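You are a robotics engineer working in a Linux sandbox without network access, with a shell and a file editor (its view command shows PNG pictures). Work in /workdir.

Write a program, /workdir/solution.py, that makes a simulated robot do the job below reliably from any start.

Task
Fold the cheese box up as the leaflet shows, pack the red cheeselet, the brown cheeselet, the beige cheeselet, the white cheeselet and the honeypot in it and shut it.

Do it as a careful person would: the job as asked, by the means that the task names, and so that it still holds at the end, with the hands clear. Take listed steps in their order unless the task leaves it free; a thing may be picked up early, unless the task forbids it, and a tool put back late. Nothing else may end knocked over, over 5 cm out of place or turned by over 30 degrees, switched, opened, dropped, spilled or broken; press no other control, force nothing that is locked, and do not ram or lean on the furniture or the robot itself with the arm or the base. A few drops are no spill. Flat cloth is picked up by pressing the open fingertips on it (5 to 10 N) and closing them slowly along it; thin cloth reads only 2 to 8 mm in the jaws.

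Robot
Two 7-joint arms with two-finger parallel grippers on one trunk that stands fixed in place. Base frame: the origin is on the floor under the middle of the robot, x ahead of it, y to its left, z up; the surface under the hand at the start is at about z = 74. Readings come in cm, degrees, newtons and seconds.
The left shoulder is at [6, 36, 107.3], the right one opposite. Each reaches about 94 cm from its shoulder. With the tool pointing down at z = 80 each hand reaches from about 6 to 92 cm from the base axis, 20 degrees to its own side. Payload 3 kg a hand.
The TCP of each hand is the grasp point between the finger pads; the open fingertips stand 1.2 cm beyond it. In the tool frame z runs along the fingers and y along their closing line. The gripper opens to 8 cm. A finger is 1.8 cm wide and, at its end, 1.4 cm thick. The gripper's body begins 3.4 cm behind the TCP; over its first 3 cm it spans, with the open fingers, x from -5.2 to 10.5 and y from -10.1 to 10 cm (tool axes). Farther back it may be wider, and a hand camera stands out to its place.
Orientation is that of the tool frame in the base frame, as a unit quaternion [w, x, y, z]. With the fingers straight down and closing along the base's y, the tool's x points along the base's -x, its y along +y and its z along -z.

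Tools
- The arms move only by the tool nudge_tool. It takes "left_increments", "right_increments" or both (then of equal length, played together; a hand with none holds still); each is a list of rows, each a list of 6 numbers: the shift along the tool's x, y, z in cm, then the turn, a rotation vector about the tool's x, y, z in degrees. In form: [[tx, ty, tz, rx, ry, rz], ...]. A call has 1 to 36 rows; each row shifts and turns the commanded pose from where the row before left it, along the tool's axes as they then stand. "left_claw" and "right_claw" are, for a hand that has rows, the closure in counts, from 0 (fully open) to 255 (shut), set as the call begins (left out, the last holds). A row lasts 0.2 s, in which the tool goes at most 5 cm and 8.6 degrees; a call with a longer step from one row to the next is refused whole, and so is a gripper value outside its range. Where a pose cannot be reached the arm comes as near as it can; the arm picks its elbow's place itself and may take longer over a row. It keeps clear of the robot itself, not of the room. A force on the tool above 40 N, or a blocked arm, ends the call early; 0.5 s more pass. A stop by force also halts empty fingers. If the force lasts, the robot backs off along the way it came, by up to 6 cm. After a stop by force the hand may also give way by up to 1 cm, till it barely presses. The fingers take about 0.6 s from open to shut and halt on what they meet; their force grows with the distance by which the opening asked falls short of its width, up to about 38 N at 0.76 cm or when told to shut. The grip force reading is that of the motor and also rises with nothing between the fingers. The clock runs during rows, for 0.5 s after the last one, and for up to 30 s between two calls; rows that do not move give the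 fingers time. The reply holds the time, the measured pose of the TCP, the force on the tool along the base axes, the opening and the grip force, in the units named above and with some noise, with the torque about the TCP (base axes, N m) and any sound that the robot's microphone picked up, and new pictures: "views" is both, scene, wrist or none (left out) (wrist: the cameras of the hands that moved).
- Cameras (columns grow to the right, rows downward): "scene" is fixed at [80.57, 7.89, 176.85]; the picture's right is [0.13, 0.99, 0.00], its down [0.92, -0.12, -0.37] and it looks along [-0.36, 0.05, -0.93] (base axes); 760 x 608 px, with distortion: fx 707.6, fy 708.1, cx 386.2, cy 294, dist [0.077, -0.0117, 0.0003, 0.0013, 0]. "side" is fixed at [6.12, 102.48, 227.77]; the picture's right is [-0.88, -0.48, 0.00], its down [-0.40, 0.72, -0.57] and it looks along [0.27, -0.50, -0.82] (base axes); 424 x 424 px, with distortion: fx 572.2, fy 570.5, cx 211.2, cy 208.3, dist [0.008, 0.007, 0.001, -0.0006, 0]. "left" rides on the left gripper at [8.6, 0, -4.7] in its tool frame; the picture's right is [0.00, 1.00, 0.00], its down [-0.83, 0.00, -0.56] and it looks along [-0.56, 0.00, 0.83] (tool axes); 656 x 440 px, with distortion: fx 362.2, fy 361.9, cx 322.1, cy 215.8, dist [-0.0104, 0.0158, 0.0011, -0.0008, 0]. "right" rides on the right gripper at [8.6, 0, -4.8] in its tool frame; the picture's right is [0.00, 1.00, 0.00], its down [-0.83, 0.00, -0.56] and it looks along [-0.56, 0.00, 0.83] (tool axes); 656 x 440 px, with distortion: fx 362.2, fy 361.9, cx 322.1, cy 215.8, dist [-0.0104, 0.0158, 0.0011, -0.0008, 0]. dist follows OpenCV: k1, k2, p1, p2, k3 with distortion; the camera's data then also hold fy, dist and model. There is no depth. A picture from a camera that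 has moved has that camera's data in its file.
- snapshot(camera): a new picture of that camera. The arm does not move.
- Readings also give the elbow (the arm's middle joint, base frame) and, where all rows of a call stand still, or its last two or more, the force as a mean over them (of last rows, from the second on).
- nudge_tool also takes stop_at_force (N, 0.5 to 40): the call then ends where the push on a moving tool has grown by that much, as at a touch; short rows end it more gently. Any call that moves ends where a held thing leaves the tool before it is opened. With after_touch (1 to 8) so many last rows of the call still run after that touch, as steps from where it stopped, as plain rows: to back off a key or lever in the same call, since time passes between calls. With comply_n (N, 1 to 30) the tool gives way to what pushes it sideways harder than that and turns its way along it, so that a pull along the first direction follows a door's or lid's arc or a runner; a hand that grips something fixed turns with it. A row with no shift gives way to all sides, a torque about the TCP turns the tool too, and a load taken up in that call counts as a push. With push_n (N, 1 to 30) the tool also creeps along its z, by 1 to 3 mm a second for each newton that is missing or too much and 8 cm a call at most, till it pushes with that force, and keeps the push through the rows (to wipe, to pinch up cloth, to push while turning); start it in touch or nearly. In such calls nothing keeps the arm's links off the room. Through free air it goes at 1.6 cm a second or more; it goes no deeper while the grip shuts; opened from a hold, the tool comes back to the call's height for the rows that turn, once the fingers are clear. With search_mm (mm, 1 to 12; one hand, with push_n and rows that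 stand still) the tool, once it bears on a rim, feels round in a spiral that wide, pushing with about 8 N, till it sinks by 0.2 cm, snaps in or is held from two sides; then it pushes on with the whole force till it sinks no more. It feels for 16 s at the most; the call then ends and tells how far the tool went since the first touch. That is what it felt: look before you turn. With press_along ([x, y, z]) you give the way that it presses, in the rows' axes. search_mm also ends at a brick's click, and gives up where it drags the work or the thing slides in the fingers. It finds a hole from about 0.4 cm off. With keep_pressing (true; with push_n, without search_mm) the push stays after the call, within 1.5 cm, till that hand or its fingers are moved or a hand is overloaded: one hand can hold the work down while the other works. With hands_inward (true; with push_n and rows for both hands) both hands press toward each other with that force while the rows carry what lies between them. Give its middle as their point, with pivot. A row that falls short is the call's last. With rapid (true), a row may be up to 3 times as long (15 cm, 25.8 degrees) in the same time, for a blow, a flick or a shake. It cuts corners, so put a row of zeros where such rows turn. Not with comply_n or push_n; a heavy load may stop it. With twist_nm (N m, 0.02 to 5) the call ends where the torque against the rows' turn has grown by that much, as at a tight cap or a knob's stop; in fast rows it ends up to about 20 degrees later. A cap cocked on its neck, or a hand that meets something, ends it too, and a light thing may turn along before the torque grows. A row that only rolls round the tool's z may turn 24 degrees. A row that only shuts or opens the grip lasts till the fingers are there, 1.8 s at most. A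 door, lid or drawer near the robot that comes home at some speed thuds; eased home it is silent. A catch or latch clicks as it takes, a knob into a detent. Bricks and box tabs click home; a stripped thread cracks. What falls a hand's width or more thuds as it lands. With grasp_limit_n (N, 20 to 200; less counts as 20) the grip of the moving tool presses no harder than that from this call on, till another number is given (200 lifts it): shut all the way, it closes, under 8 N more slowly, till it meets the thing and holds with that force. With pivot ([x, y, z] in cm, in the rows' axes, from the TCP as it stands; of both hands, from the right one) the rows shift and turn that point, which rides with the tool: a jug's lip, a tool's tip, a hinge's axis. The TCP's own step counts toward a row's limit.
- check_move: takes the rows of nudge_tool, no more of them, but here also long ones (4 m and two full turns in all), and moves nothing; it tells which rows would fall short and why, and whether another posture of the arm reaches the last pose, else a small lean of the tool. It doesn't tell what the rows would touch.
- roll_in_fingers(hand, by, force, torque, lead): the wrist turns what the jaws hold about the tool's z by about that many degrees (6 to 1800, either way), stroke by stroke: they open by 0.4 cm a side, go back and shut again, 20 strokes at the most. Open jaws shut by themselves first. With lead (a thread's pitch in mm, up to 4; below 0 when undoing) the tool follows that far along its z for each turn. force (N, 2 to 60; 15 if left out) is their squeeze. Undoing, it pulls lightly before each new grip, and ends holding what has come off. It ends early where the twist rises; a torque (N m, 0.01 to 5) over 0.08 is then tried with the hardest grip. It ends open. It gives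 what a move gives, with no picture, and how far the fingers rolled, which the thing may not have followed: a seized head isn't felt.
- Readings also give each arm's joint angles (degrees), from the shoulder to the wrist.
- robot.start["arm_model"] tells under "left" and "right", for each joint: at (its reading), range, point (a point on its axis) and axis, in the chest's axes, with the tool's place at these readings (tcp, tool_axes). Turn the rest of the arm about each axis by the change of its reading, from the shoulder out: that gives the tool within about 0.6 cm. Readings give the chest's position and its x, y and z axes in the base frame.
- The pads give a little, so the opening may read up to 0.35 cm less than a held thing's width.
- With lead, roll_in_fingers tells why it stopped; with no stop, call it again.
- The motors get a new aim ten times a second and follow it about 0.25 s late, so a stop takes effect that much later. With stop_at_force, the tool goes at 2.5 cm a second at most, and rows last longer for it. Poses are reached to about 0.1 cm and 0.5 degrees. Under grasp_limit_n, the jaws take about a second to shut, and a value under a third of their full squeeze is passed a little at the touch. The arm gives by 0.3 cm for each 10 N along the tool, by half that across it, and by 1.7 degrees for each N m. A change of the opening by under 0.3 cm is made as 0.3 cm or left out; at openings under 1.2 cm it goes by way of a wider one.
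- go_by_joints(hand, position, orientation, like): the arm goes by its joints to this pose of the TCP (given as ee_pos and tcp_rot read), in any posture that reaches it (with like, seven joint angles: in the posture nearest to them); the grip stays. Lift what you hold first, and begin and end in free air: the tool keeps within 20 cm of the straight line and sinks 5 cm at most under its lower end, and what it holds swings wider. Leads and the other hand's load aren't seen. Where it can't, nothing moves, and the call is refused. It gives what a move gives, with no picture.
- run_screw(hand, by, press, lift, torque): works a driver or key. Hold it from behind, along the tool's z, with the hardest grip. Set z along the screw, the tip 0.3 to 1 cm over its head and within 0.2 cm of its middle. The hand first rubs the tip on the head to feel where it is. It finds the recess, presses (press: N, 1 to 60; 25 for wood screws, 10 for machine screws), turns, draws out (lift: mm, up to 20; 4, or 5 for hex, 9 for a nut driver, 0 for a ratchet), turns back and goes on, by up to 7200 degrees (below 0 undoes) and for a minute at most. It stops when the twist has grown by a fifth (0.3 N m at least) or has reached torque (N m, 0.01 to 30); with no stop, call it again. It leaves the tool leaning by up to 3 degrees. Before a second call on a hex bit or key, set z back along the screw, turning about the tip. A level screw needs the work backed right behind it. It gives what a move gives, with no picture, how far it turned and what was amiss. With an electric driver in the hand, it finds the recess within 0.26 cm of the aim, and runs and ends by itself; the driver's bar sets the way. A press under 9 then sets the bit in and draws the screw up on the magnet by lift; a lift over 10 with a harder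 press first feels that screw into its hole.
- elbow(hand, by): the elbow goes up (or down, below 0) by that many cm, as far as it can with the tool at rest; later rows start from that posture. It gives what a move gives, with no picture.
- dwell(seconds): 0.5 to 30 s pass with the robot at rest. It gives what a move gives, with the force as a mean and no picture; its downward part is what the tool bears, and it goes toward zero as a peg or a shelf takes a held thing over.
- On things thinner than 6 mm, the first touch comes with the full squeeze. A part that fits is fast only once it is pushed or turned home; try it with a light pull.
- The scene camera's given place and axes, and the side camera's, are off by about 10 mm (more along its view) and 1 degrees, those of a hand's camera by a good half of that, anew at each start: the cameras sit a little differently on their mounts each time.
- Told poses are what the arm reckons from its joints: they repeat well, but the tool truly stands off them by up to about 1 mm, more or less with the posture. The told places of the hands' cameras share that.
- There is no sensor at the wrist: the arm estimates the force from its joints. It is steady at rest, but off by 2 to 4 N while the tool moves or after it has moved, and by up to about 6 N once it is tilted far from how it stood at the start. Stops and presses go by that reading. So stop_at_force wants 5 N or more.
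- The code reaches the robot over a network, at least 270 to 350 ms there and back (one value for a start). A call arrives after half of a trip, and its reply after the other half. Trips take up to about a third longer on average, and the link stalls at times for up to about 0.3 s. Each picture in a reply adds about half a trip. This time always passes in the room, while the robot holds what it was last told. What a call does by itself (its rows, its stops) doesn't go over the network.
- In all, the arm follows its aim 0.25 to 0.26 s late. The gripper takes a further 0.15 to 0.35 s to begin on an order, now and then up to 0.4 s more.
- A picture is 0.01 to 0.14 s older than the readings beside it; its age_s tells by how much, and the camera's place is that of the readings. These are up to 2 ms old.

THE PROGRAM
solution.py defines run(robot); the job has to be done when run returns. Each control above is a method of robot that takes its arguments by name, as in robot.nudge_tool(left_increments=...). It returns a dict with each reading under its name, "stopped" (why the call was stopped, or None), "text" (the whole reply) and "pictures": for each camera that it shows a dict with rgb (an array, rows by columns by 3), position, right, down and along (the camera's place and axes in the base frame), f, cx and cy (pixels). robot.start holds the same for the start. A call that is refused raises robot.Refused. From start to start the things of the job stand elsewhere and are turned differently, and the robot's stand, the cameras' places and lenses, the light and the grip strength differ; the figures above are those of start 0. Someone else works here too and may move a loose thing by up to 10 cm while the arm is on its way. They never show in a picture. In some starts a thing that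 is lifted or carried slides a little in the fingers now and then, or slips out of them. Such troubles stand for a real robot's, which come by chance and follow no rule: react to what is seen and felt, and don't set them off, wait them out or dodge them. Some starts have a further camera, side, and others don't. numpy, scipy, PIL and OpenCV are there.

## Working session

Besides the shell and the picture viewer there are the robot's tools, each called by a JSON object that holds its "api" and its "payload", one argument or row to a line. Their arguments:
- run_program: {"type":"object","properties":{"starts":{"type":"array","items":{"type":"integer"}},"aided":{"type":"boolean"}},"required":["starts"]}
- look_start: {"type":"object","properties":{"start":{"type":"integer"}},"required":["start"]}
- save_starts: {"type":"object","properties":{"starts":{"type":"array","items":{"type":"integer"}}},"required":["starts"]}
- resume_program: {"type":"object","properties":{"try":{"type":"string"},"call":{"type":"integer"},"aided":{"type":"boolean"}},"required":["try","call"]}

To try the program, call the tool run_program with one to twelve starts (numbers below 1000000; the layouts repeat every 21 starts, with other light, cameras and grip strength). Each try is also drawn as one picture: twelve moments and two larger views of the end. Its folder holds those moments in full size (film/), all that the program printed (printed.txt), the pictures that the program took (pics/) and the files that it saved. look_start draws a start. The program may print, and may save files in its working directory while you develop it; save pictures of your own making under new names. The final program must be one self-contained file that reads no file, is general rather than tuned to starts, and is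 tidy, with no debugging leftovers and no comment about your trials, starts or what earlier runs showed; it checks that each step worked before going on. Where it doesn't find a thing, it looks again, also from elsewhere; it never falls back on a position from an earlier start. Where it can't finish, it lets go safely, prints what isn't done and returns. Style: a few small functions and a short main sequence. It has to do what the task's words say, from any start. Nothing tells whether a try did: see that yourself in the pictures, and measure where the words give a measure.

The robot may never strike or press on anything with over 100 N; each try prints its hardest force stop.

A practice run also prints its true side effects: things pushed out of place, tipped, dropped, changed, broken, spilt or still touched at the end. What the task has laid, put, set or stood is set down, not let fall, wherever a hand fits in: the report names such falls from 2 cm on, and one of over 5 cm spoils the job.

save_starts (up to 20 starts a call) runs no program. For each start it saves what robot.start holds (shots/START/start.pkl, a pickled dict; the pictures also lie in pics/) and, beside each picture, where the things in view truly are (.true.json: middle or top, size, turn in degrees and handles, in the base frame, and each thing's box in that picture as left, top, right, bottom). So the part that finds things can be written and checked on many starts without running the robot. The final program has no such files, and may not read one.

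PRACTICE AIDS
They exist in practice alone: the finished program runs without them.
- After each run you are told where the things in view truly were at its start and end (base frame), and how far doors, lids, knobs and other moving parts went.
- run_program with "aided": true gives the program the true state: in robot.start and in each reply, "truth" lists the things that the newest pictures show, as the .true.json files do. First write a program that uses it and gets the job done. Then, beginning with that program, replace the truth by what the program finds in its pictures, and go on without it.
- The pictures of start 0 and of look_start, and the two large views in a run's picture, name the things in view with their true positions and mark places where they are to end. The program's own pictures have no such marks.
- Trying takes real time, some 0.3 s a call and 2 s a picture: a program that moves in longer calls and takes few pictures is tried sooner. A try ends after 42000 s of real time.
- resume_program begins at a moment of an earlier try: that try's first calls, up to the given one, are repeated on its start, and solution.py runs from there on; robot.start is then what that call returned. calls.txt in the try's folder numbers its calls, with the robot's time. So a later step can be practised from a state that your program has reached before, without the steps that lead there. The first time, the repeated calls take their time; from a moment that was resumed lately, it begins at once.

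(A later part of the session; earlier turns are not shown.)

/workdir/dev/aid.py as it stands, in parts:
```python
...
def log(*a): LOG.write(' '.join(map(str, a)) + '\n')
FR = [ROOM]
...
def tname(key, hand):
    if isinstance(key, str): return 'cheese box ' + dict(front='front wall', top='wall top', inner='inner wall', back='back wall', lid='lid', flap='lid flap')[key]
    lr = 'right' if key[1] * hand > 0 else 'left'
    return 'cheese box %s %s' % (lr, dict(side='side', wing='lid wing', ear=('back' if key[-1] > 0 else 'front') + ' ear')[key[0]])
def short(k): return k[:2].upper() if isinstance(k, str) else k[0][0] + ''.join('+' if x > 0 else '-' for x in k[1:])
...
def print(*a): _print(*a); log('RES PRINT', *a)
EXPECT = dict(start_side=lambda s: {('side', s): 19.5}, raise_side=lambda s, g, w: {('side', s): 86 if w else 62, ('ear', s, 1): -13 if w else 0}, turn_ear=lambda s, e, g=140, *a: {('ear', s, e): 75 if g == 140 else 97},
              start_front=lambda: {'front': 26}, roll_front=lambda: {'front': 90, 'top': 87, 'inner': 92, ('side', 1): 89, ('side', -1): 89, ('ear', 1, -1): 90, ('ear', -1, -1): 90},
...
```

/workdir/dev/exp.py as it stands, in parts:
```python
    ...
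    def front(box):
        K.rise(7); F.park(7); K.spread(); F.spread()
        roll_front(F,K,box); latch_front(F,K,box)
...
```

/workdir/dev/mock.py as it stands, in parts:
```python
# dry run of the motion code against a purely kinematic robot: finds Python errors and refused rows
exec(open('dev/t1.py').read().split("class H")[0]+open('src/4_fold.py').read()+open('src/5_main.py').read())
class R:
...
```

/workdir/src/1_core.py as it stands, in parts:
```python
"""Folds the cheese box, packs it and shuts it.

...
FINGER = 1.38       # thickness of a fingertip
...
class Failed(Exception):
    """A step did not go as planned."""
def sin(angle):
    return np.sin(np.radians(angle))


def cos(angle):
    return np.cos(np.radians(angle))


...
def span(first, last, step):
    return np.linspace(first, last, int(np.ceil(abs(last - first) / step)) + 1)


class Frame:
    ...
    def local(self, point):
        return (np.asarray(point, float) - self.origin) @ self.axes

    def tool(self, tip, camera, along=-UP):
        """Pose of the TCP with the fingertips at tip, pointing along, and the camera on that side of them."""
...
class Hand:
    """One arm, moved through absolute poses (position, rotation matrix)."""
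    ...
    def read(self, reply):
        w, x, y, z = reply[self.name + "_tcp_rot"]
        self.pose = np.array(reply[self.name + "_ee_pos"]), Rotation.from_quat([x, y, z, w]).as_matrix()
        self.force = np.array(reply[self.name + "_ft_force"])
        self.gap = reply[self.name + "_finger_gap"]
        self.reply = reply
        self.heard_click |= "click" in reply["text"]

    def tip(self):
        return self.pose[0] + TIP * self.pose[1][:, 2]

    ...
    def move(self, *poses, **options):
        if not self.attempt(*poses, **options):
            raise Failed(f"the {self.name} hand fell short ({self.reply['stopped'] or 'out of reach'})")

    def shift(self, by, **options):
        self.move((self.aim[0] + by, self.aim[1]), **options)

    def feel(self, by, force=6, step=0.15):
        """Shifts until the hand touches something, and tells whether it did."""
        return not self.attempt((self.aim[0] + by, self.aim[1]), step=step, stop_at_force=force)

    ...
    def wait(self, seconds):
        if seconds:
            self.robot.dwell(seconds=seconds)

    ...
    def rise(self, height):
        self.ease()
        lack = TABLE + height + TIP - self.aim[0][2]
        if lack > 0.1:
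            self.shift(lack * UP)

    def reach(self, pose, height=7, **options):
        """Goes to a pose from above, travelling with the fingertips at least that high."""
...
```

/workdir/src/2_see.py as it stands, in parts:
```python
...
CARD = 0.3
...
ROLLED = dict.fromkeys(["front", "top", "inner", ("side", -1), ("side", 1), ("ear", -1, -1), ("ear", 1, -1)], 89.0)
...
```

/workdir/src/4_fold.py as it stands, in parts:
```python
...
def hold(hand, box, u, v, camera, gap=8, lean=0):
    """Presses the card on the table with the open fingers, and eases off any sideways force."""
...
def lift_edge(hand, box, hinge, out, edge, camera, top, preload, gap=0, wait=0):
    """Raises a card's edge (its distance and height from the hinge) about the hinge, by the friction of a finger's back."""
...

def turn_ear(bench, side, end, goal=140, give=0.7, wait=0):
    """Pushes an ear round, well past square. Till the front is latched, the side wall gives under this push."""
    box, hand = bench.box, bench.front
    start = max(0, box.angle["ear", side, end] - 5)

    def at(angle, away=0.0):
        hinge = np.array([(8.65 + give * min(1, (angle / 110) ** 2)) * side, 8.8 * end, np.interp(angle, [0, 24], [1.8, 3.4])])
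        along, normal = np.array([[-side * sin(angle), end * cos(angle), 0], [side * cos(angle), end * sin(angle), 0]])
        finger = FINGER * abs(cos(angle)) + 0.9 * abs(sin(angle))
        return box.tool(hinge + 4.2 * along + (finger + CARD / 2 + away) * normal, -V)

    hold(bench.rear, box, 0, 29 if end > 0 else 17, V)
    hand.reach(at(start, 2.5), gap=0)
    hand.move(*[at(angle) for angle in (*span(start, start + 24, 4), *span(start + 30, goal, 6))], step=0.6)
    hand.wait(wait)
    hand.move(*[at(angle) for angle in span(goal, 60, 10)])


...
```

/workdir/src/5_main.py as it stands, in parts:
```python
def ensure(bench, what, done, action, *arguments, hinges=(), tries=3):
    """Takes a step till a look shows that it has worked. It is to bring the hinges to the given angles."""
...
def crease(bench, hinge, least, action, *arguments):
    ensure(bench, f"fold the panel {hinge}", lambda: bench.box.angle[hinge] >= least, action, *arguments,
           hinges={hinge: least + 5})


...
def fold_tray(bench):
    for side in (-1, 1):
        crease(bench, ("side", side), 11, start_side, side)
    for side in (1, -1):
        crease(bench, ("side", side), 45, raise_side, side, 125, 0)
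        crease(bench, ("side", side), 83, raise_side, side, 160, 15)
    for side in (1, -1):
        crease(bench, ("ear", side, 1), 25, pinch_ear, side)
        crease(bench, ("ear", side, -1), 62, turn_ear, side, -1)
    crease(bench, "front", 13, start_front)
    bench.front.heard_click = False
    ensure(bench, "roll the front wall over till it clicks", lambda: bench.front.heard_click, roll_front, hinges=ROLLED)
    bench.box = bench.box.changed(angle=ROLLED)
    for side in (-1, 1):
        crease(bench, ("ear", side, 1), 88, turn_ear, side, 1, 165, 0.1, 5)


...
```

```bash
cd /workdir && cp -r src src_097 && cat > dev/x_now.py <<'EOF'


def T(bench, tag):
    hand = bench.front
    r = bench.robot.r.snapshot(camera='scene'); bench.robot.n += 1
    S = {t['name']: t for t in r['truth']}
    keys = ['front', 'top', 'inner', ('side', -1), ('side', 1), ('ear', -1, -1), ('ear', 1, -1)]
    for cam in (hand.name, hand.other.name):
        if any(tname(k, bench.box.hand) not in S for k in keys):
            r = bench.robot.r.snapshot(camera=cam); bench.robot.n += 1
            S.update({t['name']: t for t in r['truth']})
    b = S.get('cheese box', {})
    log('RES T', tag, 'tip', FR[0].local(hand.tip()), 'F', (hand.force @ FR[0].axes).round(0), 'g%.2f' % hand.gap, 'box', FR[0].local(b['centre']).round(1)[:2] if b else '', b.get('tilt') or '',
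        ' '.join('%s=%.0f' % (short(k), S[tname(k, bench.box.hand)]['now']) for k in keys if tname(k, bench.box.hand) in S), 'CLICK' if hand.heard_click else '')


def turn_front_ear(bench, side, goal=158, give=0.3, wait=5, end=-1):
    box, hand = bench.box, bench.front
    start = max(0, box.angle["ear", side, end] - 5)

    def at(angle, away=0.0):
        hinge = np.array([(8.65 + give * min(1, (angle / 110) ** 2)) * side, 8.8 * end, np.interp(angle, [0, 24, 60, 110], [1.8, 3.4, 3.4, 1.7])])
        along, normal = np.array([[-side * sin(angle), end * cos(angle), 0], [side * cos(angle), end * sin(angle), 0]])
        finger = FINGER * abs(cos(angle)) + 0.9 * abs(sin(angle))
        return box.tool(hinge + 4.2 * along + (finger + CARD / 2 + away) * normal, -V)

    hold(bench.rear, box, 0, 17, V)
    hand.reach(at(start, 2.5), gap=0)
    hand.move(*[at(angle) for angle in (*span(start, start + 24, 4), *span(start + 30, goal, 6))], step=0.6)
    T(bench, 'over')
    hand.wait(wait)
    hand.move(*[at(angle) for angle in span(goal, 60, 10)])
    T(bench, 'back')
    hand.reach(box.tool([12 * side, -6, 3.6], -V))
    hand.feel(-2.1 * side * box.axes @ U)
    T(bench, 'pushed')
    hand.shift(1.5 * side * box.axes @ U, step=0.5)
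    T(bench, 'free')


BENCH = []
_latch = latch_front
def latch_front(hand, box):
    T(BENCH[0], 'down')
    _latch(hand, box)
    T(BENCH[0], 'open')
_rf = raise_front
def raise_front(hand, box, way):
    T(BENCH[0], 'before')
    _rf(hand, box, way)
    T(BENCH[0], 'raised')

def fold_tray(bench):
    BENCH.append(bench)
    for side in (1, -1):
        crease(bench, ("ear", side, 1), 25, pinch_ear, side)
        crease(bench, ("ear", side, -1), 62, turn_front_ear, side)
    crease(bench, "front", 13, start_front)
    ensure(bench, "roll the front wall over till it clicks", lambda: bench.front.heard_click, roll_front, hinges=ROLLED, tries=1)
    raise SystemExit

_run2 = run
def run(robot):
    try: _run2(robot)
    except SystemExit: pass
EOF
dev/build aid 097_start63 301 dev/x_now.py
```

```text
(no output)
```

{"api": "resume_program", "payload": {
  "try": "097_start63",
  "call": 301,
  "aided": true
}}

```text
start 63: the program ran to its end; ended at 1066 s after 164 calls; force stops 1, the hardest at 40 N; side effects: none; picture: runs/098_start63/film.png
truly, at the start (base frame, cm): cheese box middle [51.2, 13.1, 74.1], turned 37.0 degrees; red cheeselet middle [65.5, 31.3, 75.2], turned 130.0 degrees; cheese box inside top [51.1, 13.2, 74.3], turned 37.0 degrees; brown cheeselet middle [47.5, 51.7, 75.2], turned -116.0 degrees; beige cheeselet middle [68.5, 39.9, 75.2], turned 14.0 degrees; white cheeselet middle [49.5, -19.7, 75.2], turned 89.0 degrees; honeypot middle [64.0, -20.4, 75.5], turned 170.0 degrees; box leaflet middle [83.0, -2.6, 87.3], turned -100.0 degrees; cheese box inner wall middle [61.5, -0.7, 74.1], turned to 0.0 degrees (shut 90.0, open 0.0); cheese box wall top middle [59.8, 1.5, 74.1], turned to -0.0 degrees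 (shut 90.0, open 0.0); cheese box right lid wing middle [45.5, 37.6, 74.1], turned to 0.0 degrees (shut 90.0, open 0.0); cheese box front wall middle [58.2, 3.8, 74.1], turned to -0.0 degrees (shut 90.0, open 0.0); cheese box lid middle [37.6, 31.3, 74.1], turned to 0.0 degrees (shut 90.0, open 0.0); cheese box right front ear middle [67.1, 10.3, 74.1], turned to -0.0 degrees (shut 90.0, open 0.0); cheese box left front ear middle [49.3, -3.0, 74.1], turned to -0.0 degrees (shut 90.0, open 0.0); cheese box lid flap middle [31.2, 39.8, 74.1], turned to 0.0 degrees (shut 90.0, open 0.0)
truly, at the end (base frame, cm): cheese box middle [46.7, -3.7, 74.2], turned 2.0 degrees; red cheeselet middle [71.1, 30.1, 75.2], turned 131.0 degrees; cheese box inside top [46.7, -3.5, 74.3], turned 2.0 degrees; brown cheeselet middle [47.9, 54.1, 75.2], turned -116.0 degrees; beige cheeselet middle [68.5, 39.9, 75.2], turned 14.0 degrees; white cheeselet middle [50.0, -36.8, 75.2], turned 89.0 degrees; honeypot middle [60.0, -37.0, 75.5], turned -161.0 degrees; cheese box inner wall middle [47.0, -15.0, 80.9], turned to 1.7 degrees (shut 90.0, open 0.0); cheese box lid flap middle [45.6, 29.7, 74.2], turned to 1.3 degrees (shut 90.0, open 0.0); cheese box wall top middle [47.1, -15.8, 78.3], turned to 54.1 degrees (shut 90.0, open 0.0); cheese box lid middle [45.9, 19.0, 74.2], turned to -0.0 degrees (shut 90.0, open 0.0); cheese box front wall middle [47.0, -14.4, 76.1], turned to 51.0 degrees (shut 90.0, open 0.0); cheese box right lid wing middle [56.0, 19.7, 74.2], turned to 1.3 degrees (shut 90.0, open 0.0); cheese box left front ear middle [41.3, -12.5, 76.6], turned to 93.2 degrees (shut 90.0, open 0.0); cheese box left lid wing middle [35.8, 19.0, 74.2], turned to 1.3 degrees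 (shut 90.0, open 0.0); cheese box right front ear middle [52.8, -12.1, 76.7], turned to 93.9 degrees (shut 90.0, open 0.0)
truly, parts that move: cheese box inner wall turns from 90 (shut) to 0 (open) degrees: 0 at the start, 0 to 12.3 on the way, 1.7 at the end; cheese box wall top turns from 90 (shut) to 0 (open) degrees: -0 at the start, -0.1 to 93.8 on the way, 54.1 at the end; cheese box right lid wing turns from 90 (shut) to 0 (open) degrees: 0 at the start, 0 to 1.5 on the way, 1.3 at the end; cheese box front wall turns from 90 (shut) to 0 (open) degrees: -0 at the start, -2 to 90.6 on the way, 51 at the end; cheese box lid turns from 90 (shut) to 0 (open) degrees: 0 at the start, -2.5 to 4.1 on the way, -0 at the end; cheese box right front ear turns from 90 (shut) to 0 (open) degrees: -0 at the start, -24.8 to 159.7 on the way, 93.9 at the end; cheese box left front ear turns from 90 (shut) to 0 (open) degrees: -0 at the start, -41.2 to 163.5 on the way, 93.2 at the end; cheese box lid flap turns from 90 (shut) to 0 (open) degrees: 0 at the start, 0 to 1.9 on the way, 1.3 at the end
To roll the front wall over till it clicks: the fingers did not get down across the front wall.
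Stopped: could not roll the front wall over till it clicks. Not done: fold the tray, fold the lid, pack the box, shut the box.
```

```bash
cd /workdir && dev/tt 098; dev/roll 098 14; grep -E "RES (look|CLEAR)" runs/098*/log.txt | cut -c1-160
```

```text
over [5.79 -5.6 1.74] F [-1 -0 -1] g0.00 box [-0.1 0.1] FR=0 TO=-0 s+=76 e+-=159 
back [5.99 -12.37 3.41] F [-0 -1 -2] g0.00 box [-0.1 0.1] FR=0 TO=-0 IN=0 e+-=94 
pushed [9.99 -6 3.66] F [2 1 -1] g0.00 box [-0.1 0.1] FR=0 s+=91 e+-=94 
free [11.41 -5.98 3.62] F [0 -1 -2] g0.00 box [-0.1 0.1] FR=0 s+=88 e+-=94 
over [-5.66 -5.58 1.72] F [-0 -2 -1] g0.00 box [-0.1 0.2] FR=0 TO=0 s-=83 e--=162 e+-=94 
back [-5.85 -12.3 3.42] F [-1 1 -2] g0.00 box [-0.1 0.2] FR=-0 TO=0 IN=0 e--=94 
pushed [-9.93 -5.97 3.55] F [-4 -2 -1] g0.00 box [0.1 0.2] FR=-0 s-=92 e--=94 
free [-11.3 -5.95 3.57] F [-0 1 -2] g0.00 box [0.1 0.2] FR=-0 s-=91 e--=94 
before [-0.74 -29.3 30.16] F [-1 -1 -1] g7.99 box [-0.1 0.2] s-=91 s+=88 
raised [0.01 -8.45 5.49] F [1 1 3] g2.07 box [-0.1 0.2] FR=90 TO=74 IN=11 e--=94 e+-=94 
RES PRINT To roll the front wall over till it clicks: the fingers did not get down across the front wall.
RES PRINT Stopped: could not roll the front wall over till it clicks Not done: fold the tray, fold the lid, pack the box, shut the box.
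== 098_start63
#438 38 [0.01 -8.45 5.49] F [0.9 0.6 2.6] g2.07/0 
#442 3 [0.02 -8.49 5.15] F [-2.4 0.1 5.8] g2.07/0 
#444 3 [0.03 -8.51 5.15] F [0.5 -0. 5.9] g2.05/0 
#446 3 [0. -8.52 5.16] F [-0.9 -1.1 5.1] g2.05/0 
#448 3 [0.02 -8.49 5.09] F [-0.3 -1. 5.4] g2.05/0 
#449 1 [0.02 -8.49 5.08] F [-0. -0.8 5.1] g2.05/0 
#450 8 [0.02 -8.52 5.07] F [-0.5 -1. 4.3] g2.05/0 TOUCH7
#451 8 [0.02 -8.52 5.07] F [-1.3 -0.8 4.3] g2.05/0 TOUCH6
#452 8 [0.03 -8.5 5.04] F [-0.7 -0.9 4.1] g2.05/0 TOUCH6
PRINT To roll the front wall over till it clicks: the fingers did not get down across the 
RES look #340 t817 [46.5 -4.   1.2] err [ 0.1 -0.1  0.2]  e+-=94(-5) 
RES look #363 t866 [46.6 -4.   1.5] err [ 0.1 -0.2  0.5]  e-+~46 e+-=94(-5) 
RES look #400 t932 [46.7 -4.   1.8] err [ 0.1 -0.2 -0.2]  e--=94(-8) e+-=94(-5) 
RES look #425 t987 [46.8 -3.8  1.9] err [ 0.1 -0.1 -0.1]  FR=18 e--=94(-8) e+-=94(-5) 
RES look #465 t1065 [46.8 -3.8  1.9] err [ 0.1 -0.1 -0.1]  FR=51(-2) TO=54(+6) IN=2 s-~91 e--=93(-7) s+~89 e+-=94(-18) 
```

```bash
cd /workdir && python3 - <<'EOF'
p='src/4_fold.py'
s=open(p).read()
a=s.index('def turn_ear'); b=s.index('def latch_front')
s=s[:a]+'''def turn_ear(bench, side, end):
    """Pushes an ear round, well past square; a front ear low down, since its side wall is not latched yet and gives."""
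    box, hand = bench.box, bench.front
    start, (goal, low) = max(0, box.angle["ear", side, end] - 5), (165, 3.4) if end > 0 else (160, 1.7)

    def at(angle, away=0.0):
        hinge = np.array([8.75 * side, 8.8 * end, np.interp(angle, [0, 24, 60, 110], [1.8, 3.4, 3.4, low])])
        along, normal = np.array([[-side * sin(angle), end * cos(angle), 0], [side * cos(angle), end * sin(angle), 0]])
        finger = FINGER * abs(cos(angle)) + 0.9 * abs(sin(angle))
        return box.tool(hinge + 4.2 * along + (finger + CARD / 2 + away) * normal, -V)

    hold(bench.rear, box, 0, 29 if end > 0 else 17, V)
    hand.reach(at(start, 2.5), gap=0)
    hand.move(*[at(angle) for angle in (*span(start, start + 24, 4), *span(start + 30, goal, 6))], step=0.6)
    hand.wait(5)
    hand.move(*[at(angle) for angle in span(goal, 60, 10)])


def start_front(bench):
    hold(bench.rear, bench.box, 0, 15.5, -U)
    lift_edge(bench.front, bench.box, -9.15 * V, -V, (10.3, 0), -U, 60, 0.4, gap=3.3)


def square_side(hand, box, side):
    """Pushes a side wall upright, so that its ear comes to lie below the top of the front wall."""
    out = side * box.axes @ U
    hand.reach(box.tool([12.5 * side, -6, 3.6], -V), 8, gap=0)
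    hand.feel(-2.6 * out, force=8)
    hand.shift(1.5 * out, step=0.5)


def way_over(box):
    """The way (v, z) of a finger that raises the front wall and bends its inner part level, or raises it if it is bent."""
    start = min(box.angle["front"] - 6, 80)
    if box.angle["top"] + box.angle["inner"] > 60:
        return [(-9.15 + 3 * sin(angle) - 4.7 * cos(angle), 0.15 + 3 * cos(angle) + 4.7 * sin(angle)) for angle in span(start, 86, 3)]
    return ([(-9.15 - 10.2 * cos(angle), 10.2 * sin(angle) - np.interp(angle, [20, 70], [0.95, 2.2])) for angle in span(start, 96, 4)]
            + [(-8.8 + 2.65 * sin(angle), 5.3 + 2.65 * cos(angle)) for angle in span(10, 90, 6)])


def roll_front(bench):
    """Rolls the front wall over the ears with the back of one finger, and slides both fingers down across it."""
    box, hand = bench.box, bench.front
    at = lambda v, z: box.tool([0, v - 3.3 / 2 - FINGER, z], -U)
    way = way_over(box)
    hold(bench.rear, box, 0, 15.5, -U)
    for side in (1, -1):
        square_side(hand, box, side)
    hand.reach(at(way[0][0] - 1.7, way[0][1]), 12, gap=3.3)
    hand.move(*[at(*point) for point in way], step=0.9)
    for point in ((-6.1, 4.5), (-5.1, 3.3), (-5, 1.6)):
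        if not any(hand.attempt(at(*point), step=0.2, stop_at_force=22) for _ in range(3)):
            raise Failed("the fingers did not get down across the front wall")
    bench.rear.rise(13)
    latch_front(hand, box)


'''+s[b:]
open(p,'w').write(s)
p='src/5_main.py'
s=open(p).read()
s=s.replace('("ear", side, -1), 62, turn_ear, side, -1)','("ear", side, -1), 72, turn_ear, side, -1)').replace('turn_ear, side, 1, 165, 0.1, 5)','turn_ear, side, 1)')
open(p,'w').write(s)
p='dev/x_now.py'
s=open(p).read()
a=s.index('def turn_front_ear'); b=s.index('_run2 = run')
s=s[:a]+'''BENCH = []
_latch = latch_front
def latch_front(hand, box):
    T(BENCH[0], 'down')
    _latch(hand, box)
    T(BENCH[0], 'open')
_att = Hand.attempt
def attempt(self, *poses, **o):
    if o.get('stop_at_force') == 22: T(BENCH[0], 'descent')
    return _att(self, *poses, **o)
Hand.attempt = attempt
_ft = fold_tray
def fold_tray(bench):
    BENCH.append(bench)
    for side in (1, -1):
        crease(bench, ("ear", side, 1), 25, pinch_ear, side)
        crease(bench, ("ear", side, -1), 72, turn_ear, side, -1)
    crease(bench, "front", 13, start_front)
    ensure(bench, "roll the front wall over till it clicks", lambda: bench.front.heard_click, roll_front, hinges=ROLLED)
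    raise SystemExit

'''+s[b:]
open(p,'w').write(s)
EOF
dev/build aid 097_start63 301 dev/x_now.py
```

```text
(no output)
```

{"api": "resume_program", "payload": {
  "try": "097_start63",
  "call": 301,
  "aided": true
}}

```text
start 63: the program ran to its end; ended at 1072 s after 152 calls; force stops 0; side effects: none; picture: runs/099_start63/film.png
truly, at the start (base frame, cm): cheese box middle [51.2, 13.1, 74.1], turned 37.0 degrees; red cheeselet middle [65.5, 31.3, 75.2], turned 130.0 degrees; cheese box inside top [51.1, 13.2, 74.3], turned 37.0 degrees; brown cheeselet middle [47.5, 51.7, 75.2], turned -116.0 degrees; beige cheeselet middle [68.5, 39.9, 75.2], turned 14.0 degrees; white cheeselet middle [49.5, -19.7, 75.2], turned 89.0 degrees; honeypot middle [64.0, -20.4, 75.5], turned 170.0 degrees; box leaflet middle [83.0, -2.6, 87.3], turned -100.0 degrees; cheese box inner wall middle [61.5, -0.7, 74.1], turned to 0.0 degrees (shut 90.0, open 0.0); cheese box wall top middle [59.8, 1.5, 74.1], turned to -0.0 degrees (shut 90.0, open 0.0); cheese box right lid wing middle [45.5, 37.6, 74.1], turned to 0.0 degrees (shut 90.0, open 0.0); cheese box front wall middle [58.2, 3.8, 74.1], turned to -0.0 degrees (shut 90.0, open 0.0); cheese box lid middle [37.6, 31.3, 74.1], turned to 0.0 degrees (shut 90.0, open 0.0); cheese box right front ear middle [67.1, 10.3, 74.1], turned to -0.0 degrees (shut 90.0, open 0.0); cheese box left front ear middle [49.3, -3.0, 74.1], turned to -0.0 degrees (shut 90.0, open 0.0); cheese box lid flap middle [31.2, 39.8, 74.1], turned to 0.0 degrees (shut 90.0, open 0.0)
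truly, at the end (base frame, cm): cheese box middle [46.7, -3.6, 74.1], turned 2.0 degrees; red cheeselet middle [71.1, 30.1, 75.2], turned 131.0 degrees; cheese box inside top [46.7, -3.4, 74.3], turned 2.0 degrees; brown cheeselet middle [47.9, 54.1, 75.2], turned -116.0 degrees; beige cheeselet middle [68.5, 39.9, 75.2], turned 14.0 degrees; white cheeselet middle [50.0, -36.8, 75.2], turned 89.0 degrees; honeypot middle [60.0, -37.0, 75.5], turned -161.0 degrees; cheese box lid flap middle [45.3, 29.7, 74.2], turned to 1.3 degrees (shut 90.0, open 0.0); cheese box wall top middle [47.1, -12.5, 79.1], turned to 89.6 degrees (shut 90.0, open 0.0); cheese box lid middle [45.8, 19.1, 74.2], turned to -0.1 degrees (shut 90.0, open 0.0); cheese box right lid wing middle [55.8, 19.8, 74.2], turned to 1.3 degrees (shut 90.0, open 0.0); cheese box front wall middle [47.1, -12.8, 76.6], turned to 89.4 degrees (shut 90.0, open 0.0); cheese box inner wall middle [47.0, -12.1, 76.6], turned to 89.6 degrees (shut 90.0, open 0.0); cheese box left front ear middle [41.4, -12.7, 76.6], turned to 89.6 degrees (shut 90.0, open 0.0); cheese box right front ear middle [52.8, -12.2, 76.6], turned to 89.6 degrees (shut 90.0, open 0.0); cheese box left lid wing middle [35.6, 19.0, 74.2], turned to 1.3 degrees (shut 90.0, open 0.0)
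truly, parts that move: cheese box inner wall turns from 90 (shut) to 0 (open) degrees: 0 at the start, 0 to 106.8 on the way, 89.6 at the end; cheese box wall top turns from 90 (shut) to 0 (open) degrees: -0 at the start, -0 to 98.6 on the way, 89.6 at the end; cheese box right lid wing turns from 90 (shut) to 0 (open) degrees: 0 at the start, 0 to 1.4 on the way, 1.3 at the end; cheese box front wall turns from 90 (shut) to 0 (open) degrees: -0 at the start, -0 to 90.7 on the way, 89.4 at the end; cheese box lid turns from 90 (shut) to 0 (open) degrees: 0 at the start, -1.3 to 4.1 on the way, -0.1 at the end; cheese box right front ear turns from 90 (shut) to 0 (open) degrees: -0 at the start, -11 to 159.6 on the way, 89.6 at the end; cheese box left front ear turns from 90 (shut) to 0 (open) degrees: -0 at the start, -20.6 to 164.3 on the way, 89.6 at the end; cheese box lid flap turns from 90 (shut) to 0 (open) degrees: 0 at the start, 0 to 1.8 on the way, 1.3 at the end
```

```bash
cd /workdir && dev/tt 099; dev/roll 099 20; grep -E "RES (look|CLEAR)" runs/099*/log.txt | cut -c1-160
```

```text
descent [-0.04 -8.99 5.46] F [1 -0 3] g3.31 box [-0 0.1] FR=90 TO=74 IN=11 e--=95 e+-=94 
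descent [-0.05 -8.94 4.84] F [0 0 7] g3.29 box [-0 0.1] FR=91 TO=95 IN=9 e--=95 
descent [-0.01 -7.9 3.59] F [0 -1 6] g3.31 box [-0 0.1] FR=91 TO=99 IN=27 s+=91 e--=93 
down [-0.04 -7.76 1.74] F [-1 1 2] g3.31 box [-0.1 -0.1] FR=90 TO=98 IN=47 s-=91 s+=91 e--=91 
#436 t1048 R 6 [0.01 -8.68 0.71] r0.4 F [-2.3 -2 6.8] g1.33/0 ['heard: click, click']
open [-0.09 -8.66 1.27] F [1 -1 -2] g7.99 box [-0.1 0.2] FR=89 TO=90 IN=90 s-=91 s+=89 e--=90 CLICK
== 099_start63
#411 38 [-0.04 -8.99 5.46] F [1.3 -0. 2.7] g3.31/0 
#415 5 [-0.05 -8.94 4.84] F [0. 0.4 6.8] g3.29/0 
#419 8 [-0.01 -7.9 3.59] F [0.2 -0.9 6.] g3.31/0 
#423 9 [-0.04 -7.76 1.74] F [-0.7 1. 2.2] g3.31/1 
#429 3 [-0.09 -8.13 1.49] F [-2.6 1.2 7.6] g2.34/13 
#430 2 [0.03 -8.46 1.51] F [-1.2 0.4 5.3] g1.84/38 
#431 4 [-0.01 -8.71 1.51] F [-2.2 -2. 7.4] g1.24/42 
#432 5 [0.05 -8.65 1.42] F [-3.1 -2.2 3.9] g0.94/42 
#433 4 [0.03 -8.69 1.45] F [-0.8 -1.8 5.1] g0.92/43 
#434 5 [0.02 -8.66 1.41] F [-1.2 0.2 2.3] g0.94/43 
#435 1 [-0.05 -8.7 1.18] F [-0.5 -2.1 -0.9] g1.33/0 
#436 6 [0.01 -8.68 0.71] F [-2.3 -2. 6.8] g1.33/0 ['heard: click, click']
RES look #323 t800 [46.6 -4.   1.2] err [ 0.1 -0.1  0.2]  s+~78 e+-=93 
RES look #346 t850 [46.8 -3.9  1.8] err [ 0.1 -0.2 -0.2]  e-+~47 
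RES look #366 t902 [46.8 -3.9  1.9] err [ 0.  -0.2 -0.1]  s-~82 e--=95(-4) 
RES look #391 t958 [46.9 -3.8  2. ] err [ 0.1 -0.2 -0. ]  FR=18 e--=95(-4) 
RES look #453 t1071 [46.8 -3.8  2.4] err [ 0.1 -0.2  0.4]  FR=89 TO=90(+6) IN=90 s-~92 e--=90 s+~90 e+-=90 
```

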